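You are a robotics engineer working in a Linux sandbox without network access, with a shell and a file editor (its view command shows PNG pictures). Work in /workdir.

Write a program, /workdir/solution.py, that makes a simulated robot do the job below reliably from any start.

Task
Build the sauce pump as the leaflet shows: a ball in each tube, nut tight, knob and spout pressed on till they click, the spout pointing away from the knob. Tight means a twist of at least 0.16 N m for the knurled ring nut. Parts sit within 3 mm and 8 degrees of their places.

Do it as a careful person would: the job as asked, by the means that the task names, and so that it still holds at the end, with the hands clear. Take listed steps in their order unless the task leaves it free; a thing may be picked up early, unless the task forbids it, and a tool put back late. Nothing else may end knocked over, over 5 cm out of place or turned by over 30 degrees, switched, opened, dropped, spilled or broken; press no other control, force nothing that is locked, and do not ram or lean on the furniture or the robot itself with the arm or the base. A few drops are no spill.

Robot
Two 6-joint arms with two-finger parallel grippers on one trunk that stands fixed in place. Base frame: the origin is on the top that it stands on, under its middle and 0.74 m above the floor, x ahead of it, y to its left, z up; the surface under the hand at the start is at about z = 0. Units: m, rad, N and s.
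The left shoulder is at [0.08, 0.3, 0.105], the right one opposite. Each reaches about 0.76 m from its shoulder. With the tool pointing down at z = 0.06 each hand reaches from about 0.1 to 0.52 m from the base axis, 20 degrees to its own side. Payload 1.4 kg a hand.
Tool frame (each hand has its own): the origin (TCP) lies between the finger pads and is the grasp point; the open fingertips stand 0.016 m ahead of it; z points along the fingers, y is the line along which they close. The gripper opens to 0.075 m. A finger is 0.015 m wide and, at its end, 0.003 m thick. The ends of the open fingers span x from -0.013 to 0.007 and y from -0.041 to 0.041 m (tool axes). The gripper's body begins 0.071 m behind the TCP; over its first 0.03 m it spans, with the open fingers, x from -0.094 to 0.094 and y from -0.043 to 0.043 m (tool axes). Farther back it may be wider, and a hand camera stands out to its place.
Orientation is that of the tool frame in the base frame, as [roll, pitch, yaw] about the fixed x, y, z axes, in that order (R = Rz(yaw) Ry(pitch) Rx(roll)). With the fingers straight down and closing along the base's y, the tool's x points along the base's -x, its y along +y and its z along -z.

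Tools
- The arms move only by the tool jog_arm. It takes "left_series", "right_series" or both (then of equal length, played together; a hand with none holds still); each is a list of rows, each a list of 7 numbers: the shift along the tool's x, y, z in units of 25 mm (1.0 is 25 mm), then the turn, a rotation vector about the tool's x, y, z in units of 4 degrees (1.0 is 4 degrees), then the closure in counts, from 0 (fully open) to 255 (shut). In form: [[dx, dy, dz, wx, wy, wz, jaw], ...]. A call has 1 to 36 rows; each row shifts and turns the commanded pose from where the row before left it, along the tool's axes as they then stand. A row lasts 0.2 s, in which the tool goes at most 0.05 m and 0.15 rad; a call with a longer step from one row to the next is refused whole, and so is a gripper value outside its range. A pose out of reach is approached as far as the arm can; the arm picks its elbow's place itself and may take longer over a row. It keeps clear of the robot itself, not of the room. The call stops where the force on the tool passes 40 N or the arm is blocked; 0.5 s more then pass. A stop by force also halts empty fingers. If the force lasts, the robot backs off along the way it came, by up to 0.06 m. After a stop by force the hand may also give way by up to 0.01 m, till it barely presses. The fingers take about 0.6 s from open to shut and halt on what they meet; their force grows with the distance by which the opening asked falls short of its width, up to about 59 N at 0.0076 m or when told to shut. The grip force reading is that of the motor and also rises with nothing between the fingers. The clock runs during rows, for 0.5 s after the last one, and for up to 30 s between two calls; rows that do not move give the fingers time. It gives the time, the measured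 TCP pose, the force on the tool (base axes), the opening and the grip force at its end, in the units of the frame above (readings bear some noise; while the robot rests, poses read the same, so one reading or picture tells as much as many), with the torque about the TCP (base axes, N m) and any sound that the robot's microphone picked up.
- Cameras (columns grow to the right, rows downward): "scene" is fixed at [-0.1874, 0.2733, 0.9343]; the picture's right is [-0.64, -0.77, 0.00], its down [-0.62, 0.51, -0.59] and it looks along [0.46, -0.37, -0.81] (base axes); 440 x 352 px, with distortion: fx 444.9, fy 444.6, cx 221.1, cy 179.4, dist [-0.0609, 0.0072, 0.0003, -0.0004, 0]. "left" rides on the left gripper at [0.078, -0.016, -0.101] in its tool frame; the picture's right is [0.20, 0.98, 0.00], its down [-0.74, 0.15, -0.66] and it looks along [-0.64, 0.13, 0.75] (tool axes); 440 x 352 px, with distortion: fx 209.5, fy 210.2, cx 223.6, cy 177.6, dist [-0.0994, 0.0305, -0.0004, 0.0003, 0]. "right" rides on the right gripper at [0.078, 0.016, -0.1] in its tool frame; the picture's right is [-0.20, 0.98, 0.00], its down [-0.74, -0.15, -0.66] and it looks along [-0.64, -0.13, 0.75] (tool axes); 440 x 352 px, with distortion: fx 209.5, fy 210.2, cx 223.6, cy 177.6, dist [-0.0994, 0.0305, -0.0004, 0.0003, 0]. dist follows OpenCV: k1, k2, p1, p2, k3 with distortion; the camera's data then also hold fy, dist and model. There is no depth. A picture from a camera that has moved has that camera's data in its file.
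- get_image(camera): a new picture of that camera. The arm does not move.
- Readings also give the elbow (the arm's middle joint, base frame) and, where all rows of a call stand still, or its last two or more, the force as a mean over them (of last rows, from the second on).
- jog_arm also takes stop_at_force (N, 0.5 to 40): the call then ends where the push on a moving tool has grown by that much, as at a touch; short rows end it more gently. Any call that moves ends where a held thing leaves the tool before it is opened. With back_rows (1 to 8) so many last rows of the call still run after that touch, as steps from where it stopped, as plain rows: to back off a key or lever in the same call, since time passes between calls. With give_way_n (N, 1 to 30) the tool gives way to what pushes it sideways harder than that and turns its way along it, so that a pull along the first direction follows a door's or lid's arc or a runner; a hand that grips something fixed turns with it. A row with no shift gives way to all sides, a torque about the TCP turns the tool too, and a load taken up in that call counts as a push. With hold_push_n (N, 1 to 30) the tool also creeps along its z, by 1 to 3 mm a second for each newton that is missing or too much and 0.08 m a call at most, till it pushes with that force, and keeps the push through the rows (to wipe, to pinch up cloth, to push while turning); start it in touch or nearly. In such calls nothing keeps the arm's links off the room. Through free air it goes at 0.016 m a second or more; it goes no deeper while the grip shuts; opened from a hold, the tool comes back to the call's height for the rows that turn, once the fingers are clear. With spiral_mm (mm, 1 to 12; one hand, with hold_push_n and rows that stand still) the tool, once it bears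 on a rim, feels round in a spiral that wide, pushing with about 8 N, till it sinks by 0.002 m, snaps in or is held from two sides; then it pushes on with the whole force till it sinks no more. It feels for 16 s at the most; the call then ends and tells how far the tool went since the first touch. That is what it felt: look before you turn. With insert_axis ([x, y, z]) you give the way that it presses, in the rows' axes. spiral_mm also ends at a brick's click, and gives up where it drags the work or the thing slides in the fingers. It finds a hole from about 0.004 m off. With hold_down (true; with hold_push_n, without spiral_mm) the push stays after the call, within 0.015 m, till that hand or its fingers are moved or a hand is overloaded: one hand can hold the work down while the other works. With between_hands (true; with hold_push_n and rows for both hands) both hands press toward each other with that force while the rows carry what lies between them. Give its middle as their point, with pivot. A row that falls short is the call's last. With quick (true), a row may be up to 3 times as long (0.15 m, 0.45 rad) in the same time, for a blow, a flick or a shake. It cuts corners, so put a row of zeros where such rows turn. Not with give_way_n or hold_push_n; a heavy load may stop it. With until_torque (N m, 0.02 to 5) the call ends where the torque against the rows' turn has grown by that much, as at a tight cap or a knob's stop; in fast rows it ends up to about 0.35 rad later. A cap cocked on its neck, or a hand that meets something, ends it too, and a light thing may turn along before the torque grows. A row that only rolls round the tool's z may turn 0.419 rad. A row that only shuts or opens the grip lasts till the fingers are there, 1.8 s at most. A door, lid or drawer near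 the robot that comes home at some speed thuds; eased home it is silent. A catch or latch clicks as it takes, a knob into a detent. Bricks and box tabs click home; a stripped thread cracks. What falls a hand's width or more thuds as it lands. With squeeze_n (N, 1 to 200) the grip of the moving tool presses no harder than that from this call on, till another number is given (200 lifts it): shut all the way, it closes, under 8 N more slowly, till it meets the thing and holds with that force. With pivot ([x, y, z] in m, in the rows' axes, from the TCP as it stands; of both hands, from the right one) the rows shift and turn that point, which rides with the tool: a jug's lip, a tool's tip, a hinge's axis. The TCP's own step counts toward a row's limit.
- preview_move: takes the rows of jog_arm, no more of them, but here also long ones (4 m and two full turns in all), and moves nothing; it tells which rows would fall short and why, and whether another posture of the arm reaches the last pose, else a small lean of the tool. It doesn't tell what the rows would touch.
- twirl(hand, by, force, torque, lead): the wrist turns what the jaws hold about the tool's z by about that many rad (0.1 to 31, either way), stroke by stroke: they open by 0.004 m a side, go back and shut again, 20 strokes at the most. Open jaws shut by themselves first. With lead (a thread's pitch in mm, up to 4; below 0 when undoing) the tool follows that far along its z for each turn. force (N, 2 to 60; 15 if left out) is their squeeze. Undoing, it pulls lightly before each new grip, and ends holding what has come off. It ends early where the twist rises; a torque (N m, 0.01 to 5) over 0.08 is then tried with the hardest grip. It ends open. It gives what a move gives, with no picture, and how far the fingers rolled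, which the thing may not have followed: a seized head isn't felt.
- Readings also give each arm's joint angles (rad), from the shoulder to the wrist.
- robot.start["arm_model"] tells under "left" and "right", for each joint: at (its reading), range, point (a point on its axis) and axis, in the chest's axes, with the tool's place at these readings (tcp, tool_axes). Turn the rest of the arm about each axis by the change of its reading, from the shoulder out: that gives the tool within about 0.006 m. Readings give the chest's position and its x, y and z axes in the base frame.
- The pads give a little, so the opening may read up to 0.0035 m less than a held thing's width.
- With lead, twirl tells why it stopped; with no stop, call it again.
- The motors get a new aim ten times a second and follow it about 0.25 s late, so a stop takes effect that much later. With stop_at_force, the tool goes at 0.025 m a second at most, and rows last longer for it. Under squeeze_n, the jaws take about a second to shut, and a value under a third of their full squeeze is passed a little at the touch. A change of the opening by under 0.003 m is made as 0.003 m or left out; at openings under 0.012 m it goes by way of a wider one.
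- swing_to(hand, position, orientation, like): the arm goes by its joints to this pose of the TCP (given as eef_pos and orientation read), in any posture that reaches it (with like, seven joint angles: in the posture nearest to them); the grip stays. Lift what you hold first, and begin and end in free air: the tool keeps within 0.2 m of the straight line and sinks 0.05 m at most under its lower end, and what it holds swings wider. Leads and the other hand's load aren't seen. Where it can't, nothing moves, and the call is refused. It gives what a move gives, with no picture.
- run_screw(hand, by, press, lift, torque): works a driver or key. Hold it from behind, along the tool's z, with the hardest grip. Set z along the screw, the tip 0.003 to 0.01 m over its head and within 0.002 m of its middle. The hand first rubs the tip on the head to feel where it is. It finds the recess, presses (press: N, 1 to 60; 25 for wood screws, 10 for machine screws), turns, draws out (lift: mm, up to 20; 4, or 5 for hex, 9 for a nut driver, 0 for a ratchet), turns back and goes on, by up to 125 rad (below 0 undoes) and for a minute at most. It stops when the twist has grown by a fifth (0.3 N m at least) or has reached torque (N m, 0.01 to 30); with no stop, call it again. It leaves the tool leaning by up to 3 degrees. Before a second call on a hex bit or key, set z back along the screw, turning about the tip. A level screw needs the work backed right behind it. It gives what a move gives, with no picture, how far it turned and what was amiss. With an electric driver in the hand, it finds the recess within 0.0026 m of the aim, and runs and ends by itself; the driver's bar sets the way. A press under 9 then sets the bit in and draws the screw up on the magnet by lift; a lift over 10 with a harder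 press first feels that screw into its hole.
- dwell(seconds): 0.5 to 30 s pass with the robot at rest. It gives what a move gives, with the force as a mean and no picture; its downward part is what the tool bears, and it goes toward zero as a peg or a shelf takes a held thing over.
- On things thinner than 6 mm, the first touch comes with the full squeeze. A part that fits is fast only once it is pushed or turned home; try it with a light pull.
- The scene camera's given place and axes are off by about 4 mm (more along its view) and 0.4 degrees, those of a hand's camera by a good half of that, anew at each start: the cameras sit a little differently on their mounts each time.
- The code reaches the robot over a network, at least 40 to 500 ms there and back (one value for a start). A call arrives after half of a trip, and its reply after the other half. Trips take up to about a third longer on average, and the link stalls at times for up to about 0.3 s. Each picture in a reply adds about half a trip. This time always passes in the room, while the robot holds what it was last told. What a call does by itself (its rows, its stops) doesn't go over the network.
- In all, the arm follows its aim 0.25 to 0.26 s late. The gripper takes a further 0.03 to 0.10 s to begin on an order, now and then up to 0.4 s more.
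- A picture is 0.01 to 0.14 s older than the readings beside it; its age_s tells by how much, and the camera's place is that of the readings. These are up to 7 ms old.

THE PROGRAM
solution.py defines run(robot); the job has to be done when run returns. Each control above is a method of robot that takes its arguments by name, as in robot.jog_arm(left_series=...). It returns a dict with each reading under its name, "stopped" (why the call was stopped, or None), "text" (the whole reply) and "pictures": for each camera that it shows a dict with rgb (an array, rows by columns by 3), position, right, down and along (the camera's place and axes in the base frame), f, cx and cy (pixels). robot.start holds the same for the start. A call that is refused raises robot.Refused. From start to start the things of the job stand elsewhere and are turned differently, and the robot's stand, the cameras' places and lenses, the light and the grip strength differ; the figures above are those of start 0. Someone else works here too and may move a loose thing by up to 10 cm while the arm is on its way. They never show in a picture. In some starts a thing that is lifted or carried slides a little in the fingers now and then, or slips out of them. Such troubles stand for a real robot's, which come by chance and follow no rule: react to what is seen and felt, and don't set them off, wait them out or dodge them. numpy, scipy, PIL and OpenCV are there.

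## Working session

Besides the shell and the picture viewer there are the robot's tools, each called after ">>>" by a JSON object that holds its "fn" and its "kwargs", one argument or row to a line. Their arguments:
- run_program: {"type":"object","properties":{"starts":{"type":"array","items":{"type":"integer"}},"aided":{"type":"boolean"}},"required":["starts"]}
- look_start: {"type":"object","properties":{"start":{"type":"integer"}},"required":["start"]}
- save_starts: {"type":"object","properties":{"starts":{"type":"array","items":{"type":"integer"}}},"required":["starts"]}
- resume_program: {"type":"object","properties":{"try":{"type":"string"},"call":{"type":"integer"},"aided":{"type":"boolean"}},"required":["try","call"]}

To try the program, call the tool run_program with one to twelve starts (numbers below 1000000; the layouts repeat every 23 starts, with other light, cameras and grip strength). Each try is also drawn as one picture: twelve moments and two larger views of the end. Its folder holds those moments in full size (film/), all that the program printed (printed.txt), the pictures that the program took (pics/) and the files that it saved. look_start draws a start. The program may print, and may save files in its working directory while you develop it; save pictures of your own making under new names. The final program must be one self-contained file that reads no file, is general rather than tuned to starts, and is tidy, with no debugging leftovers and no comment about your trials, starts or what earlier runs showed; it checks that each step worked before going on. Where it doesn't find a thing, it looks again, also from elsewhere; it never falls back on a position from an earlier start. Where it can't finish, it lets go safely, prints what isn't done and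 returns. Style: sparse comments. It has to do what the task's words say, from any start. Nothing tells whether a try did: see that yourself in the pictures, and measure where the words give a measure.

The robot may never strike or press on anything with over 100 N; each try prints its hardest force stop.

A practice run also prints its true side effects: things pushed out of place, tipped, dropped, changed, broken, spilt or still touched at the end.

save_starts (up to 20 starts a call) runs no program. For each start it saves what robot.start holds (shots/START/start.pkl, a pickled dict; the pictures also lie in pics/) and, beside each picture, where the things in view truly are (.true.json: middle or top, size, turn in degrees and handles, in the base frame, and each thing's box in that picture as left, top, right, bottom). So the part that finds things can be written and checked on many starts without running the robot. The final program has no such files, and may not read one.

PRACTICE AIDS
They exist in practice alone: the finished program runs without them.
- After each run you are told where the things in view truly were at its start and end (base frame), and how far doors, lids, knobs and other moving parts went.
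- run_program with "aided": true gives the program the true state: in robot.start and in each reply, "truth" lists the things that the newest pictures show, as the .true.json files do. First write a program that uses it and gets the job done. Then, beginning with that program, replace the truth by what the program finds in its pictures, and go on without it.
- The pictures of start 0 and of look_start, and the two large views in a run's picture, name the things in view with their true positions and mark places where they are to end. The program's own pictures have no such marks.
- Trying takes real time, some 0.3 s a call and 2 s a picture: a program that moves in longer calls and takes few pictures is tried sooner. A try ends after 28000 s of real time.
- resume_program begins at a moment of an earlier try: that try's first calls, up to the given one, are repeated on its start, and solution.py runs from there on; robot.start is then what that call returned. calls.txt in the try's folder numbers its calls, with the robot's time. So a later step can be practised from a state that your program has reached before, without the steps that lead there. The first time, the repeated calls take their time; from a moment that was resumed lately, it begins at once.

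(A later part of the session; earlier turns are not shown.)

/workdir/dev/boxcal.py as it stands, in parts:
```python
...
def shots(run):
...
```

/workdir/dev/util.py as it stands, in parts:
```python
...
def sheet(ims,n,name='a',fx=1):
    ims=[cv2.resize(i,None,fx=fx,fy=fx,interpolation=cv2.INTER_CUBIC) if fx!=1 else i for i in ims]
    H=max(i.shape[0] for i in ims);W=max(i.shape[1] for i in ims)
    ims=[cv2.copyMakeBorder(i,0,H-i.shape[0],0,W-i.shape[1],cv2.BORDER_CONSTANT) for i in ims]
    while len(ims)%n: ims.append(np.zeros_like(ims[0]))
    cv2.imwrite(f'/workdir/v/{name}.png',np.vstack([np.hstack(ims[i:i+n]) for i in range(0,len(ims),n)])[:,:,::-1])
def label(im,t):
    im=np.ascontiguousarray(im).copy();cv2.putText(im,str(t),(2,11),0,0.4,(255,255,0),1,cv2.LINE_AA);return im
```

```bash
cd /workdir; cat dev/kin.py dev/geo.py dev/shapes0.py dev/log.py dev/util.py
```

```text
import numpy as np
from scipy.spatial.transform import Rotation as Ro
SIDE={'left':1.0,'right':-1.0}
QLO=np.array([-2.583,-1.535,0.035,-1.535,0.035,-2.059]); QHI=np.array([3.019,2.059,3.054,1.535,3.106,2.059])
def rx(a): c,s=np.cos(a),np.sin(a); return np.array([[1,0,0],[0,c,-s],[0,s,c]])
def ry(a): c,s=np.cos(a),np.sin(a); return np.array([[c,0,s],[0,1,0],[-s,0,c]])
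def rz(a): c,s=np.cos(a),np.sin(a); return np.array([[c,-s,0],[s,c,0],[0,0,1]])
def fk(hand,q,G=(0.02,0.264,0.245,0.06,0.074,0.1663,0.044)):
    s=SIDE[hand]
    R=rz(-s*q[0]); p=np.array([0.06,0.3*s,0.105])+R[:,0]*G[0]
    R=R@ry(q[1]); p=p+R[:,2]*G[1]
    R=R@ry(q[2]); p=p+R@[-G[3],0,G[2]]
    R=R@ry(q[3]); p=p+R[:,2]*G[4]
    R=R@rx(-s*(q[4]-np.pi/2))@rz(-s*q[5])
    return p+R@[G[6],0,G[5]],R
def ik(hand,p,R):
    s=SIDE[hand]
    w=p-R@[0.044,0,0.1663]-[0.06,0.3*s,0.105]
    az=np.arctan2(w[1],w[0]); A=rz(az); M=A.T@R; w=A.T@w
    z=M[:,2]; pitch=np.arctan2(z[0],z[2])%(2*np.pi)
    if pitch>1.75*np.pi: pitch-=2*np.pi
    b=-np.arcsin(np.clip(z[1],-1,1))
    N=(ry(pitch)@rx(b)).T@M; c=np.arctan2(N[1,0],N[0,0])
    x=w[0]-0.02-0.074*np.sin(pitch); h=w[2]-0.074*np.cos(pitch)
    L1,L2=0.264,np.hypot(0.245,0.06)
    k=(x*x+h*h-L1*L1-L2*L2)/(2*L1*L2)
    if abs(k)>1: return None
    e=np.arccos(k); q2=np.arctan2(x,h)-np.arctan2(L2*np.sin(e),L1+L2*np.cos(e)); q3=e+np.arctan2(0.06,0.245)
    return np.array([-s*az,q2,q3,pitch-q2-q3,np.pi/2-s*b,-s*c])
def margin(q): return -1 if q is None else min((q-QLO).min(),(QHI-q).min())
DOWN=np.diag([-1.,1,-1])
import cv2
import numpy as np
from scipy.spatial.transform import Rotation as Ro


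def unit(v):
    return v / np.maximum(np.linalg.norm(v, axis=-1, keepdims=True), 1e-12)


def rotv(v):
    return cv2.Rodrigues(np.asarray(v, float))[0]


def pose(p=(0, 0, 0), R=np.eye(3)):
    T = np.eye(4)
    T[:3, :3], T[:3, 3] = R, p
    return T


def inv(T):
    return pose(-T[:3, :3].T @ T[:3, 3], T[:3, :3].T)


def put(T, P):
    return np.asarray(P) @ T[:3, :3].T + T[:3, 3]


def circle(r, z, x=0.0, n=40):
    a = np.arange(n) * 2 * np.pi / n
    return np.c_[x + r * np.cos(a), r * np.sin(a), np.full(n, z)]


def lathe(profile, x=0.0, n=40):
    return np.array([circle(max(r, 1e-3), z, x, n) for r, z in profile])


def rounded(hx, hy, r, z):
    a = np.concatenate([np.linspace(k, k + 1, 6) for k in range(4)]) * np.pi / 2
    sx, sy = np.repeat([1, -1, -1, 1], 6), np.repeat([1, 1, -1, -1], 6)
    return np.c_[sx * (hx - r) + r * np.cos(a), sy * (hy - r) + r * np.sin(a), np.full(24, z)]


def block(lo, hi):
    ring = np.array([[hi[0], hi[1]], [lo[0], hi[1]], [lo[0], lo[1]], [hi[0], lo[1]]], float)
    hub = ring.mean(0) + (ring - ring.mean(0)) * 1e-3
    return np.array([np.c_[r, np.full(4, z)] for r, z in ((hub, lo[2]), (ring, lo[2]), (ring, hi[2]), (hub, hi[2]))])


def pipe(path, r, n=20):
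    """Rings round a path that lies in the x-z plane."""
    path = np.asarray(path, float)
    leg = unit(np.diff(path, axis=0))
    t = unit(np.vstack([leg[:1], leg[:-1] + leg[1:], leg[-1:]]))
    c = circle(1, 0, n=n)
    return np.array([[x, 0, z] + k * (np.outer(c[:, 0], [tz, 0, -tx]) + np.outer(c[:, 1], [0, 1, 0]))
                     for (x, z), (tx, tz), k in zip(path, t, np.broadcast_to(r, len(path)))])


class Shape:
    """A part as skins over rings (given in mm), with the edges that a camera can see of it."""

    def __init__(self, skins, step=2.5, clear=()):
        rows, tris = [], []
        for k, g in enumerate(skins):
            h = np.roll(g, -1, 1)
            n = unit(np.cross(h[1:] - g[:-1], g[1:] - h[:-1]))
            wide = np.linalg.norm(h - g, axis=2) > 0.05
            rows.append([v[wide[1:-1]] for v in (g[1:-1], h[1:-1], n[:-1], n[1:])])
            slant = np.abs(np.diff(g, axis=0)[..., 2]) + (wide[1:] & wide[:-1]) > 1e-6
            rows.append([v[slant] for v in (g[:-1], g[1:], n, np.roll(n, 1, 1))])
            if k not in clear:
                tris += [np.stack(t, 2).reshape(-1, 3, 3) for t in ((g[:-1], h[:-1], h[1:]), (g[:-1], h[1:], g[1:]))]
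        a, b, n1, n2 = (np.vstack(v) for v in zip(*rows))
        size = np.linalg.norm(b - a, axis=1)
        count = np.maximum(np.round(size / step), 1).astype(int)
        i = np.repeat(np.arange(len(a)), count)
        f = (np.arange(len(i)) - np.repeat(np.cumsum(count) - count, count) + 0.5) / count[i]
        self.P = (a[i] + (b - a)[i] * f[:, None]) / 1000
        self.T, self.n1, self.n2, self.size = unit(b - a)[i], n1[i], n2[i], (size / count)[i] / 1000
        self.sharp = (self.n1 * self.n2).sum(1) < 0.8
        tris = np.vstack(tris) / 1000
        n = np.cross(tris[:, 1] - tris[:, 0], tris[:, 2] - tris[:, 0])
        keep = np.linalg.norm(n, axis=1) > 1e-7
        self.tris, self.normals = tris[keep], unit(n[keep])
        self.middle = (self.P.min(0) + self.P.max(0)) / 2
        self.radius = np.linalg.norm(self.P - self.middle, axis=1).max()

    def hides(self, eye, P, slack=0.0015):
        """Which of the points P this shape hides from the eye (all in the shape's frame)."""
        rays = P - eye
        far = np.linalg.norm(rays, axis=1)
        near = np.linalg.norm(np.cross(rays, self.middle - eye), axis=1) < self.radius * far
        out = np.zeros(len(P), bool)
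        tris = self.tris[((eye - self.tris[:, 0]) * self.normals).sum(1) > 1e-5] - eye
        if near.any() and len(tris):
            w = (np.linalg.inv(tris).transpose(2, 0, 1).astype(np.float32) @ rays[near].T.astype(np.float32))
            out[near] = ((w.min(0) >= 0) & (w.sum(0) > 1 + slack / far[near])).any(0)
        return out

    def edges(self, eye):
        d = eye - self.P
        f1, f2 = (d * self.n1).sum(1) > 0, (d * self.n2).sum(1) > 0
        i = np.flatnonzero((f1 != f2) | (self.sharp & f1))
        return i[~self.hides(eye, self.P[i])]


class View:
    """A picture with its lens; T is the camera's pose (x right, y down, z ahead)."""

    def __init__(self, pic):
        self.rgb = np.asarray(pic["rgb"], np.uint8)
        self.f = np.array([pic["f"], pic.get("fy", pic["f"])])
        self.c = np.array([pic["cx"], pic["cy"]])
        self.k = np.asarray(pic.get("dist", np.zeros(5)), float)
        self.given = pose(pic["position"], Ro.from_matrix(np.c_[pic["right"], pic["down"], pic["along"]]).as_matrix())
        self.T = self.given
        self.tone = cv2.GaussianBlur(np.log(self.rgb.astype(np.float32) + 25), (0, 0), 0.7)
        self.free = np.ones(self.rgb.shape[:2], bool)
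        self.gx, self.gy = (cv2.Sobel(self.tone, -1, *d, scale=0.125) for d in ((1, 0), (0, 1)))
        xx, yy, xy = (self.gx ** 2).sum(2), (self.gy ** 2).sum(2), (self.gx * self.gy).sum(2)
        self.grain = float(np.sqrt(np.percentile(xx + yy, 35)))
        self.grain_free = np.dstack([xx - yy, 2 * xy]) / (xx + yy + (3 * self.grain + 0.008) ** 2)[..., None]

    def lens(self, Q):
        x = Q[..., :2] / np.maximum(Q[..., 2:], 1e-3)
        r2 = np.minimum((x * x).sum(-1, keepdims=True), 4)
        k = self.k
        x = x * (1 + k[0] * r2 + k[1] * r2 * r2 + 2 * (x @ k[[3, 2]])[..., None]) + r2 * k[[3, 2]]
        return x * self.f + self.c

    def project(self, P):
        return self.lens((P - self.T[:3, 3]) @ self.T[:3, :3])

    def rays(self, uv):
        K = np.array([[self.f[0], 0, self.c[0]], [0, self.f[1], self.c[1]], [0, 0, 1]])
        x = cv2.undistortPoints(np.asarray(uv, float).reshape(-1, 1, 2), K, self.k)[:, 0]
        return unit(np.c_[x, np.ones(len(x))]) @ self.T[:3, :3].T

    def sees(self, uv):
        h, w = self.free.shape
        u, v = np.round(np.clip(uv[..., 0], 0, w - 1)).astype(int), np.round(np.clip(uv[..., 1], 0, h - 1)).astype(int)
        return (u > 1) & (u < w - 2) & (v > 1) & (v < h - 2) & self.free[v, u]

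    def outline(self, shape, T, others=()):
        """The visible edge points of a shape at T: places in its frame, pixels, normals, lengths in pixels."""
        i = shape.edges(put(inv(T), self.T[:3, 3]))
        P = put(T, shape.P[i])
        uv = self.project(P)
        ok = self.sees(uv)
        for other, U in others:
            ok[ok] = ~other.hides(put(inv(U), self.T[:3, 3]), put(inv(U), P[ok]))
        i, P, uv = i[ok], P[ok], uv[ok]
        t = (self.project(P + shape.T[i] @ T[:3, :3].T * 1e-4) - uv) * 1e4 * shape.size[i, None]
        return shape.P[i], uv, unit(np.c_[-t[:, 1], t[:, 0]]), np.minimum(np.linalg.norm(t, axis=1), 4), i

    def seek(self, uv, n, reach):
        """Along each normal, the offset of the likeliest edge and how clear it is."""
        s = np.arange(-reach - 0.5, reach + 0.6, 0.5)
        m = (uv[:, None] + s[None, :, None] * n[:, None]).astype(np.float32)
        gx, gy = (cv2.remap(g, m, None, cv2.INTER_CUBIC) for g in (self.gx, self.gy))
        across = ((gx * n[:, 0, None, None] + gy * n[:, 1, None, None]) ** 2).sum(2)
        along = (gx * gx + gy * gy).sum(2) - across
        e = np.sqrt(across)
        peak = (e[:, 1:-1] >= e[:, :-2]) & (e[:, 1:-1] > e[:, 2:]) & self.sees(m[:, 1:-1])
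        clear = (np.maximum(across - 3 * along, 0) / (across + (3 * self.grain + 0.01) ** 2))[:, 1:-1] * peak
        j = (clear * e[:, 1:-1] ** 0.3 * np.exp(-(s[1:-1] / reach) ** 2)).argmax(1)
        i = np.arange(len(uv))
        a, b, c = e[i, j], e[i, j + 1], e[i, j + 2]
        return s[j + 1] + 0.25 * np.clip((a - c) / np.minimum(a - 2 * b + c, -1e-9), -1, 1), clear[i, j]


def pick(img, uv):
    m = np.asarray(uv, np.float32)
    flat = m.reshape(-1, 2)
    pad = np.resize(flat, (-(-len(flat) // 1000) * 1000, 2)).reshape(-1, 1000, 2)
    return cv2.remap(img, pad, None, cv2.INTER_LINEAR).reshape(pad.size // 2, -1)[:len(flat)].reshape(*m.shape[:-1], -1)
from geo import *
from kin import rz,ry,rx
def foot(xa,ra,xb,rb,z):
    t=np.arccos((ra-rb)/(xb-xa));a=np.linspace(t,2*np.pi-t,18);b=np.linspace(-t,t,14)
    return np.c_[np.r_[xa+ra*np.cos(a),xb+rb*np.cos(b)],np.r_[ra*np.sin(a),rb*np.sin(b)],np.full(32,z)]
def shut(r): return r.mean(0)+(r-r.mean(0))*1e-4
def crock(hx=75,hy=50,r=10,w=5,h=110,b=2):
    return [np.array([rounded(hx-i,hy-i,max(r-i,1),z) for i,z in ((b,0),(0,b),(0,h-1.8),(.7,h-.6),(2,h),(w-2,h),(w-.7,h-.6),(w,h-1.8),(w,6))])]
def body(xa=-31,xb=35,Ra=17.5,ra=15,Rb=11,rb=8,ha=130,hb=126,fh=14,fa=20,fb=16):
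    f=[foot(xa,fa,xb,fb,z) for z in (0,fh)]
    return [np.array([shut(f[0]),*f,shut(f[1])]),lathe([(Ra,fh-1e-3),(Ra,fh),(Ra,ha),(ra,ha),(ra,fh)][1:],xa),lathe([(Rb,fh),(Rb,hb),(rb,hb),(rb,fh)],xb)]
def plunger(R=14,h=16,r=6,H=115,c=1.5): return [lathe([(0,0),(R,0),(R,h),(r,h),(r,H-c),(r-c,H),(0,H)])]
def lid(hx=76,hy=51,t=2,xa=-31,ra=19,xb=35,rb=13,tx=35,tt=3,H=18):
    return [block((-hx,-hy,0),(hx,hy,t)),block((-tx,hy-tt,t),(tx,hy,H)),block((-tx,-hy,t),(tx,tt-hy,H)),lathe([(ra+1,t),(ra,t),(ra,0)],xa),lathe([(rb+1,t),(rb,t),(rb,0)],xb)]
def nut(R=22.5,H=24,c=1.5,r=6.7): return [lathe([(0,0),(R,0),(R,H-c),(R-c,H),(r,H),(r,H-10)])]
def collar(R=11.5,H=13,r=6.7): return [lathe([(r,H/2),(r,0),(R,0),(R,H),(r,H),(r,H/2)],n=28)]
def knob(r=12,z1=15,z2=17,R=21,z3=26,rt=15,H=32): return [lathe([(0,0),(r,0),(r,z1),(R,z2),(R,z3),(rt,H),(0,H)])]
def ball(r=6.5): return [lathe([(r*np.cos(t),r+r*np.sin(t)) for t in np.linspace(-np.pi/2,np.pi/2,17)],n=32)]
def board(hx=125,hy=70,h=10): return [block((-hx,-hy,0),(hx,hy,h))]
def leaflet(hx=210,y0=-96.5,y1=96.5,z0=0,z1=265):
    L=np.hypot(y1-y0,z1-z0);g=block((-hx,0,-3),(hx,L,0));return [g@rx(np.arctan2(z1-z0,y1-y0)).T+[0,y0,z0]]
F={'sauce crock':crock,'pump body':body,'plunger':plunger,'pump lid':lid,'knurled ring nut':nut,'portion collar':collar,'pump knob':knob,'valve ball':ball,'parts board':board,'leaflet':leaflet}
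def tpose(o): return pose([*o['centre'][:2],o['foot_top_z'][0]],rz(np.radians(o['yaw'])))
def draw(v,objs,fx=1,box=None):
    im=cv2.resize(v.rgb,None,fx=fx,fy=fx,interpolation=cv2.INTER_CUBIC) if fx!=1 else v.rgb.copy()
    for k,(s,T) in enumerate(objs):
        _,uv,*_=v.outline(s,T,objs[:k]+objs[k+1:])
        for u in (uv+.5)*fx-.5: cv2.circle(im,(int(round(u[0])),int(round(u[1]))),0,(0,255,255),-1)
    return im
def fillet(pts,r,n=4):
    pts=np.array(pts,float);out=[pts[0]]
    for a,b,c,k in zip(pts,pts[1:],pts[2:],r):
        t=np.linspace(0,1,n+1)[:,None];p,q=b+unit(a-b)*k,b+unit(c-b)*k
        out+=list((1-t)**2*p+2*t*(1-t)*b+t*t*q)
    return np.array(out+[pts[-1]])
def spout(R=15,ri=12,h=32,hc=36,r=6,z1=65,x2=62,z2=72,x3=74,z3=50,k1=10,k2=10,rc=6.7,lc=10):
    p=fillet([(0,hc),(0,z1),(x2,z2),(x3,z3)],(k1,k2));d=unit(p[-1]-p[-2]);e=p[-1]
    cap=pipe([e,e+d*.01,e+d*lc,e+d*(lc+.01)],[r-.5,rc,rc,.01])
    return [lathe([(ri,8),(ri,0),(R,0),(R,h),(r,hc),(r,hc+.1)],n=32),pipe(p,r),cap]
def spring(R=11.5,w=1.1,turns=8,z0=1,z1=49,flat=.75):
    t=np.linspace(0,1,8*16+1);a=2*np.pi*turns*t
    p=1e-9+2*w*flat;z=np.interp(t*turns,[0,flat,turns-flat,turns],[z0,z0+p,z1-p,z1])
    c=circle(1,0,n=12);rad=np.c_[np.cos(a),np.sin(a),0*a]
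    return [(rad*R+np.outer(z,[0,0,1]))[:,None]+w*(c[None,:,:1]*rad[:,None]-c[None,:,1:2]*np.array([0,0,1.]))]
import pickle as _pk
class Logged:
    def __init__(s,robot):
        s.r=robot; s.start=robot.start; s.Refused=robot.Refused; s.f=open('log.pkl','wb'); s.put('start',{},robot.start)
    def put(s,n,a,r):
        _pk.dump((n,a,r),s.f); s.f.flush()
    def __getattr__(s,n):
        def f(**a):
            r=getattr(s.r,n)(**a); s.put(n,a,r); return r
        return f
import pickle,cv2,numpy as np,glob
np.set_printoptions(precision=4,suppress=True,linewidth=170)
def load(run):
    if isinstance(run,int): run=glob.glob(f'/workdir/runs/{run:03d}_*')[0]
    f=open(run+'/log.pkl','rb');L=[]
    while True:
        try: L.append(pickle.load(f))
        except (EOFError,pickle.UnpicklingError): break
    return L
def sheet(ims,n,name='a',fx=1):
    ims=[cv2.resize(i,None,fx=fx,fy=fx,interpolation=cv2.INTER_CUBIC) if fx!=1 else i for i in ims]
    H=max(i.shape[0] for i in ims);W=max(i.shape[1] for i in ims)
    ims=[cv2.copyMakeBorder(i,0,H-i.shape[0],0,W-i.shape[1],cv2.BORDER_CONSTANT) for i in ims]
    while len(ims)%n: ims.append(np.zeros_like(ims[0]))
    cv2.imwrite(f'/workdir/v/{name}.png',np.vstack([np.hstack(ims[i:i+n]) for i in range(0,len(ims),n)])[:,:,::-1])
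def label(im,t):
    im=np.ascontiguousarray(im).copy();cv2.putText(im,str(t),(2,11),0,0.4,(255,255,0),1,cv2.LINE_AA);return im
```

```bash
cd /workdir; cat dev/t2.py dev/em2.py dev/fing2.py dev/ba.py; ls runs/007_start0 runs/007_start0/pics | head -40; ls shots/1 shots/1/pics v
```

```text
import sys;sys.path.insert(0,'/workdir/dev')
from util import *
from shapes0 import *
from kin import *
from boxcal import shots
S=shots(7);tr=load(7)[0][2]['truth']
objs=[(Shape(F[o['name']]()),tpose(o)) for o in tr if o['name'] in F]
mask={}
for h in SIDE:
    m=np.percentile([s['pic']['rgb'].max(2) for s in S if s['h']==h],85,axis=0)<62
    m[:120]=False;m[:,:40]=False;m[:,400:]=False
    mask[h]=~(cv2.dilate(cv2.morphologyEx(m.astype(np.uint8),cv2.MORPH_CLOSE,np.ones((9,9))),np.ones((5,5)))>0);mask[h][262:]=False
def gather(v,objs):
    o=[]
    for k,(s,T) in enumerate(objs):
        P,uv,n,l,_=v.outline(s,T,objs[:k]+objs[k+1:]);o.append((put(T,P),uv,n,l*(.4 if s.radius>.2 else 1)))
    return [np.concatenate(x) for x in zip(*o)]
def moved(T,x): return pose(T[:3,3]+x[:3],rotv(x[3:])@T[:3,:3])
def refine(v,objs,reaches):
    for reach in reaches:
        P,uv,n,l=gather(v,objs);d,c=v.seek(uv,n,reach);T=v.T;J=[]
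        for e in np.eye(6)*1e-5: v.T=moved(T,e);J.append(((v.project(P)-uv)*n).sum(1)/1e-5)
        J=np.array(J).T;x=np.zeros(6);pr=np.diag(1/np.array([.01]*3+[.05]*3)**2)
        cur=np.r_[T[:3,3]-v.given[:3,3],np.zeros(3)]
        for it in range(5):
            w=c*l/(1+((J@x-d)/(reach/4))**2)**2*.3;H=J.T@(J*w[:,None])+pr;x=np.linalg.solve(H,J.T@(w*d)-pr@cur*.3)
        v.T=moved(T,x)
    P,uv,n,l=gather(v,objs);d,c=v.seek(uv,n,2)
    return (c*l*np.exp(-d*d)).sum(),np.sqrt(np.diag(np.linalg.inv(H)))
if __name__=='__main__':
  out=[]
  rng=np.random.default_rng(0)
  for i,s in enumerate(S):
    v=View(s['pic']);v.free=mask[s['h']];P,uv,n,l=gather(v,objs)
    k=rng.permutation(len(P))[:500];P,n,l=P[k],n[k],l[k];n2=np.c_[n[:,0]**2-n[:,1]**2,2*n[:,0]*n[:,1]]*l[:,None]
    X=rng.normal(size=(4000,6))*np.r_[[.005]*3,[.05]*3]
    for sig,keep,sc in ((5,60,.3),(3.5,30,.2),(2.5,20,.12),(1.5,4,0)):
        G=cv2.GaussianBlur(v.grain_free*v.free[...,None],(0,0),sig)
        Rs=Ro.from_rotvec(X[:,3:]).as_matrix();pc=s['p']+X[:,:3]+Rs@(v.given[:3,3]-s['p']);Rs=Rs@v.given[:3,:3]
        sco=(pick(G,v.lens((P[None]-pc[:,None])@Rs))*n2).sum((1,2));b=np.argsort(-sco)[:keep];B=[pose(pc[j],Rs[j]) for j in b]
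        X=np.repeat(X[b],1500//keep,0);X=X+rng.normal(size=X.shape)*np.r_[[.008]*3,[.05]*3]*sc
    best=[]
    for T in B[:3]:
        v.T=T;sc,sd=refine(v,objs,(6,5,4,3,2,2));best.append((sc,v.T,sd))
    sc,v.T,sd=max(best,key=lambda b:b[0]);out.append(v.T)
    D=v.T@inv(v.given);A=rz(-SIDE[s['h']]*s['q'][0]);rv=np.degrees(Ro.from_matrix(D[:3,:3]).as_rotvec())
    print(i,s['h'][0],'q',s['q'].round(2),'dtcp',((put(D,s['p'])-s['p'])@A*1000).round(1),'rot',(rv@A).round(1),int(sc),(sd[:3].max()*1000).round(1))
  pickle.dump((out,mask),open('/workdir/dev/poses7.pkl','wb'))
from ba import *
from scipy.optimize import least_squares
S=pickle.load(open('em7.pkl','rb'))
G0=np.array((0.02,0.264,0.245,0.06,0.074,0.1663,0.044))
def torque(h,q):
    def U(q):
        s=SIDE[h];z2=.264*np.cos(q[1]);z3=z2+.245*np.cos(q[1]+q[2])+.06*np.sin(q[1]+q[2]);p,R=fk(h,q)
        return 9.8*(1.47*z2/2+.98*(z2+z3)/2+.47*(z3+.05*np.cos(q[1:4].sum()))+.9*((p-R@[.044,0,.11])[2]))
    return -np.array([(U(q+e)-U(q-e))/2e-4 for e in np.eye(6)*1e-4])
groups=dict(off=(6,.03),bt=(3,.03),br=(3,.03),mt=(3,.003),mr=(3,.004),gain=(6,.02),grav=(6,.01),back=(6,.005),sg=(6,.005),len=(7,.003),s1=(6,.02),c1=(6,.02),tt=(3,.03),tr=(3,.03))
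def model(s,P,M):
    h=s['h'];q=s['qr'];g=lambda k:P.get(k,np.zeros(groups[k][0]))
    q=q+g('off')+g('gain')*(q-[0,0,1.9,.8,1.57,0])+g('grav')*s['tau']+g('back')*s['dir']+g('sg')*np.tanh(s['tau']*20)+g('s1')*np.sin(q)+g('c1')*np.cos(q)
    B=pose([.06,.3*SIDE[h],0]);return B@pose(g('bt'),rotv(g('br')))@inv(B)@pose(*fk(h,q,G0+g('len')))@M@pose(g('mt'),rotv(g('mr')))
for s in S: s['qr']=ik(s['h'],s['p'],s['R']);s['tau']=torque(s['h'],s['qr']);s['W']=np.linalg.cholesky(np.linalg.inv(np.linalg.inv(s['H'])+np.diag([.0004]*3+[.002]*3)**2)).T
def fit(h,ks,show=False):
    D=[s for s in S if s['h']==h and np.sqrt(np.diag(np.linalg.inv(s['H'])))[:3].max()<.0015];M=np.mean([s['M'] for s in D],0)
    sd=np.concatenate([[groups[k][1]]*groups[k][0] for k in ks]);cut=np.cumsum([groups[k][0] for k in ks])[:-1]
    def err(x):
        P=dict(zip(ks,np.split(x*sd,cut)));E=[]
        for s in D: T=model(s,P,M);E.append(np.r_[s['T'][:3,3]-T[:3,3],cv2.Rodrigues(s['T'][:3,:3]@T[:3,:3].T)[0][:,0]])
        return np.array(E)
    f=lambda x:np.r_[np.concatenate([s['W']@e for s,e in zip(D,err(x))]),x]
    o=least_squares(f,np.zeros(len(sd)),loss='soft_l1',f_scale=1.5);E=err(o.x)
    print(h,ks,len(D),'cost %.0f'%o.cost,(np.median(abs(E),0)*1.48*np.r_[[1000]*3,[57.3]*3]).round(2))
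    if show is None: return dict(zip(ks,np.split(o.x*sd,cut))),M
    if show:
        for k,v in zip(ks,np.split(o.x*sd,cut)): print('   ',k,(v*(1000 if k in('bt','mt','len') else 57.3)).round(2))
PP,MM=fit('right',['off','mt','mr','bt','br','grav','back','len'],None)
def predict(s): return model(s,PP,MM)
from ba import *
def finger(f0=5.,b0=-10.,t0=2.,f2=8.,b2=-30.,t2=7.,f3=8.,b3=-45.,t3=23.,f4=11.,t4=21.,g2=0.1,g3=2.5,g4=3.):
    Z=(16,-18,-55,-66)
    rings=[np.array([[f,g,z],[f,t,z],[b,min(t,8),z],[b,0,z]]) for f,b,t,g,z in zip((f0,f2,f3,f4),(b0,b2,b3,-90),(t0,t2,t3,t4),(0,0,g3,g4),Z)][::-1]
    return np.array([shut(rings[0]),*rings,shut(rings[-1])])
def pair(**k):
    g=finger(**k);return [Shape([g],step=2),Shape([(g*[1,-1,1])[:,::-1]],step=2)]
L=load(8);V=[];last=None
def add(r,last,h,grp):
    v=View(r['pictures'][h]);v.h=h;v.w=last[h+'_gripper_width'];v.grp=grp
    v.T=v.given=inv(pose(last[h+'_eef_pos'],Ro.from_euler('xyz',last[h+'_orientation']).as_matrix()))@v.given;v.free[236:]=False;V.append(v)
k=0
for n,a,r in L:
    if r and 'left_eef_pos' in r: last=r
    if n=='get_image':
        if 16<=k<32: add(r,last,a['camera'],int(a['camera']=='right'))
        k+=1
for i in range(40):
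    d=pickle.load(open(f'../shots/{i}/start.pkl','rb'))
    for j,h in enumerate(SIDE): add(d,d,h,2+2*i+j)
par=defaults(finger);keys=list(par);X=np.zeros((82,6))
for reach in (8,8,6,5,4,3,3,2,2,2,1.5,1.5):
    sh=pair(**par);dP={k:[(a.P-b.P)/1e-5 for a,b in zip(pair(**{**par,k:par[k]+1e-5}),sh)] for k in keys};N=82*6+len(keys);Js=[];ds=[];ws=[]
    for v in V:
        v.T=moved(v.given,X[v.grp]);v.objs=objs=[(sh[0],pose([0,v.w/2,0])),(sh[1],pose([0,-v.w/2,0]))]
        for b,(s,T) in enumerate(objs):
            P,uv,n,l,i=v.outline(s,T,[objs[1-b]]);d,c=v.seek(uv,n,reach);W=put(T,P)
            e=put(inv(T),v.T[:3,3])-P;c=c*(((e*s.n1[i]).sum(1)>0)!=((e*s.n2[i]).sum(1)>0))
            g=np.array([((v.project(W+e)-uv)*n).sum(1)/1e-6 for e in np.eye(3)*1e-6]).T
            J=np.zeros((len(P),N));J[:,6*v.grp:6*v.grp+6]=-np.c_[g,np.cross(W-v.T[:3,3],g)]
            for j,k in enumerate(keys): J[:,492+j]=(dP[k][b][i]*g).sum(1)
            Js.append(sp.csr_matrix(J));ds.append(d);ws.append(c*l*.5)
    J=sp.vstack(Js);d=np.concatenate(ds);w0=np.concatenate(ws);pr=np.r_[np.tile([.0015]*3+[.003]*3,82),[1.]*len(keys)]**-2.;cur=np.r_[X.ravel(),np.zeros(len(keys))];x=np.zeros(N)
    for it in range(5):
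        w=w0/(1+((J@x-d)/(reach/3))**2)**2;H=(J.T@J.multiply(w[:,None])).toarray()+np.diag(pr);x=np.linalg.solve(H,J.T@(w*d)-pr*cur)
    X+=x[:492].reshape(-1,6)
    for j,k in enumerate(keys): par[k]+=x[492+j]
print((w0*np.exp(-(J@x-d)**2)).sum()/w0.sum(),' '.join('%s=%.2f'%kv for kv in par.items()))
print(X[:2]*1000,X[2::2].mean(0)*1000,X[3::2].mean(0)*1000,X.std(0)*1000, np.std([v.given[:3,3] for v in V[16::2]],0))
sheet([draw(V[i],V[i].objs,3)[380:760,130:1130] for i in (0,1,6,13)],2)
import sys,inspect;sys.path.insert(0,'/workdir/dev')
from util import *
from shapes0 import *
from kin import *
import scipy.sparse as sp
def moved(T,x): return pose(T[:3,3]+x[:3],rotv(x[3:])@T[:3,:3])
def defaults(f): return {k:float(p.default)+1.3e-3*(i+1)**.5 for i,(k,p) in enumerate(inspect.signature(f).parameters.items())}
def bundle(V,names,Ts,par,F,reaches,sig,fixed=(),camsig=(.02,.2),T0=None):
    T0=T0 or list(Ts)
    keys=[(n,k) for n in par for k in par[n] if (n,k) not in fixed and n not in fixed]
    for reach in reaches:
        sh={n:Shape(F[n](**par[n])) for n in par}
        dP={}
        for n,k in keys:
            s=Shape(F[n](**{**par[n],k:par[n][k]+1e-5}));dP[n,k]=(s.P-sh[n].P)/1e-5 if len(s.P)==len(sh[n].P) else sh[n].P*0
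        objs=[(sh[n],T) for n,T in zip(names,Ts)];N=6*len(V)+6*len(Ts)+len(keys);Js=[];ds=[];ws=[]
        for a,v in enumerate(V):
            for b,(s,T) in enumerate(objs):
                P,uv,n,l,i=v.outline(s,T,objs[:b]+objs[b+1:])
                if len(P)<3: continue
                d,c=v.seek(uv,n,reach);W=put(T,P)
                g=np.array([((v.project(W+e)-uv)*n).sum(1)/1e-6 for e in np.eye(3)*1e-6]).T
                J=np.zeros((len(P),N));J[:,6*a:6*a+6]=-np.c_[g,np.cross(W-v.T[:3,3],g)]
                o=6*len(V)+6*b;J[:,o:o+6]=np.c_[g,np.cross(W-T[:3,3],g)]
                for j,key in enumerate(keys):
                    if key[0]==names[b]: J[:,N-len(keys)+j]=((dP[key][i]@T[:3,:3].T)*g).sum(1)
                Js.append(sp.csr_matrix(J));ds.append(d);ws.append(c*l*.3*(.3 if s.radius>.2 else 1))
        J=sp.vstack(Js);d=np.concatenate(ds);w0=np.concatenate(ws)
        pr=np.r_[np.tile([camsig[0]]*3+[camsig[1]]*3,len(V)),np.concatenate([sig[n] if n in sig else sig[0] for n in names]),[1.]*len(keys)]**-2.
        cur=np.r_[np.zeros(6*len(V)),np.concatenate([np.r_[T[:3,3]-U[:3,3],Ro.from_matrix(T[:3,:3]@U[:3,:3].T).as_rotvec()] for T,U in zip(Ts,T0)]),np.zeros(len(keys))]
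        x=np.zeros(N)
        for it in range(5):
            w=w0/(1+((J@x-d)/(reach/3))**2)**2;H=(J.T@J.multiply(w[:,None])).toarray()+np.diag(pr);x=np.linalg.solve(H,J.T@(w*d)-pr*cur)
        for a,v in enumerate(V): v.T=moved(v.T,x[6*a:6*a+6])
        for b in range(len(Ts)): o=6*len(V)+6*b;Ts[b]=moved(Ts[b],x[o:o+6])
        for j,(n,k) in enumerate(keys): par[n][k]+=x[N-len(keys)+j]
        print(reach,(w0*np.exp(-(J@x-d)**2)).sum()/w0.sum())
    for a,v in enumerate(V): v.H=H[6*a:6*a+6,6*a:6*a+6]
    for n in par: print(n,' '.join('%s=%.1f'%kv for kv in par[n].items()))
    return objs
if __name__=='__main__':
    from boxcal import shots
    S=shots(7);tr=[o for o in load(7)[0][2]['truth'] if o['name'] in F]
    out,mask=pickle.load(open('/workdir/dev/poses7.pkl','rb'));V=[]
    for s,T in zip(S,out): v=View(s['pic']);v.T=T;v.free=mask[s['h']];V.append(v)
    par={n:defaults(f) for n,f in F.items()};Ts=[tpose(o) for o in tr]
    objs=bundle(V,[o['name'] for o in tr],Ts,par,F,(5,5,4,4,3,3,3,2,2,2,1.5,1.5),{0:[1e-4,1e-4,3e-5,1e-4,1e-4,.002]})
    pickle.dump(([(v.T,v.H) for v in V],par,Ts),open('/workdir/dev/ba7.pkl','wb'))
    sheet([label(draw(V[i],objs,3)[:620,330:1030],i) for i in (3,23,25,6,12,8)],3,'a',1)
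runs/007_start0:
calls.txt
film
film.png
log.pkl
pics
printed.txt
solution.py

runs/007_start0/pics:
000_left.json
000_left.png
000_right.json
000_right.png
000_scene.json
000_scene.png
008_left.json
008_left.png
013_left.json
013_left.png
017_left.json
017_left.png
022_left.json
022_left.png
031_left.json
031_left.png
036_left.json
036_left.png
040_left.json
040_left.png
045_left.json
045_left.png
050_left.json
050_left.png
054_left.json
054_left.png
059_left.json
059_left.png
063_left.json
063_left.png
shots/1:
pics
start.pkl

shots/1/pics:
000_left.json
000_left.png
000_left.true.json
000_right.json
000_right.png
000_right.true.json
000_scene.json
000_scene.png
000_scene.true.json

v:
a.png
b.png
```

View /workdir/start0/pics/000_scene.png

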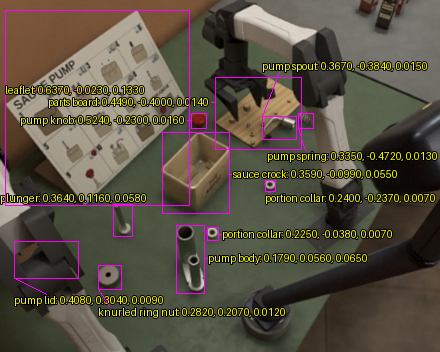

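```bash
cd /workdir/dev; cat boxcal.py | head -20; python -c "
from util import *
from boxcal import shots
S=shots(7)
print(len(S))
sheet([label(S[i]['pic']['rgb'],(i,S[i]['p'].round(2))) for i in (0,3,6,8,12,23,25,30,36,42,48,54)],4,'a')
"
```

```text
import sys;sys.path.insert(0,'/workdir/dev')
from util import *
from kin import *
from scipy.optimize import least_squares
a=np.linspace(0,2*np.pi,48,endpoint=False)
def rev(prof): return np.vstack([np.c_[r*np.cos(a),r*np.sin(a),np.full(48,z)] for r,z in prof])/1000
def rbox(x,y,r,zs):
    c=np.c_[np.sign(np.cos(a+1e-3))*(x-r)+r*np.cos(a),np.sign(np.sin(a+1e-3))*(y-r)+r*np.sin(a)]
    return np.vstack([np.c_[c,np.full(48,z)] for z in zs])/1000
SH={'valve ball':rev([(6.5*np.cos(t),6.5*np.sin(t)) for t in np.linspace(-1.5,1.5,13)]),
'portion collar':rev([(11.5,-6.5),(11.5,6.5)]),'knurled ring nut':rev([(22.5,-12),(22.5,10.5),(21,12)]),
'pump knob':rev([(12,-16),(21,0),(21,10),(15,16)]),'plunger':rev([(14,-57.5),(14,-42),(6,57.5)]),
'sauce crock':rbox(75,50,10,(-54,54)),'pump lid':np.vstack([rbox(76,51,0.1,(-9,-7)),rbox(35,51,.1,(9,))]),
'parts board':rbox(125,70,1,(-13.5,-3.5))}
def proj(pic,Pc):
    x=Pc[:,:2]/Pc[:,2:];r2=(x**2).sum(1,keepdims=True);k=pic['dist']
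    xd=x*(1+k[0]*r2+k[1]*r2**2)+np.c_[2*k[2]*x[:,0]*x[:,1]+k[3]*(r2[:,0]+2*x[:,0]**2),k[2]*(r2[:,0]+2*x[:,1]**2)+2*k[3]*x[:,0]*x[:,1]]
    return xd*[pic['f'],pic['fy']]+[pic['cx'],pic['cy']]
def shots(run):
    L=load(run);S=[];last=None
60
```

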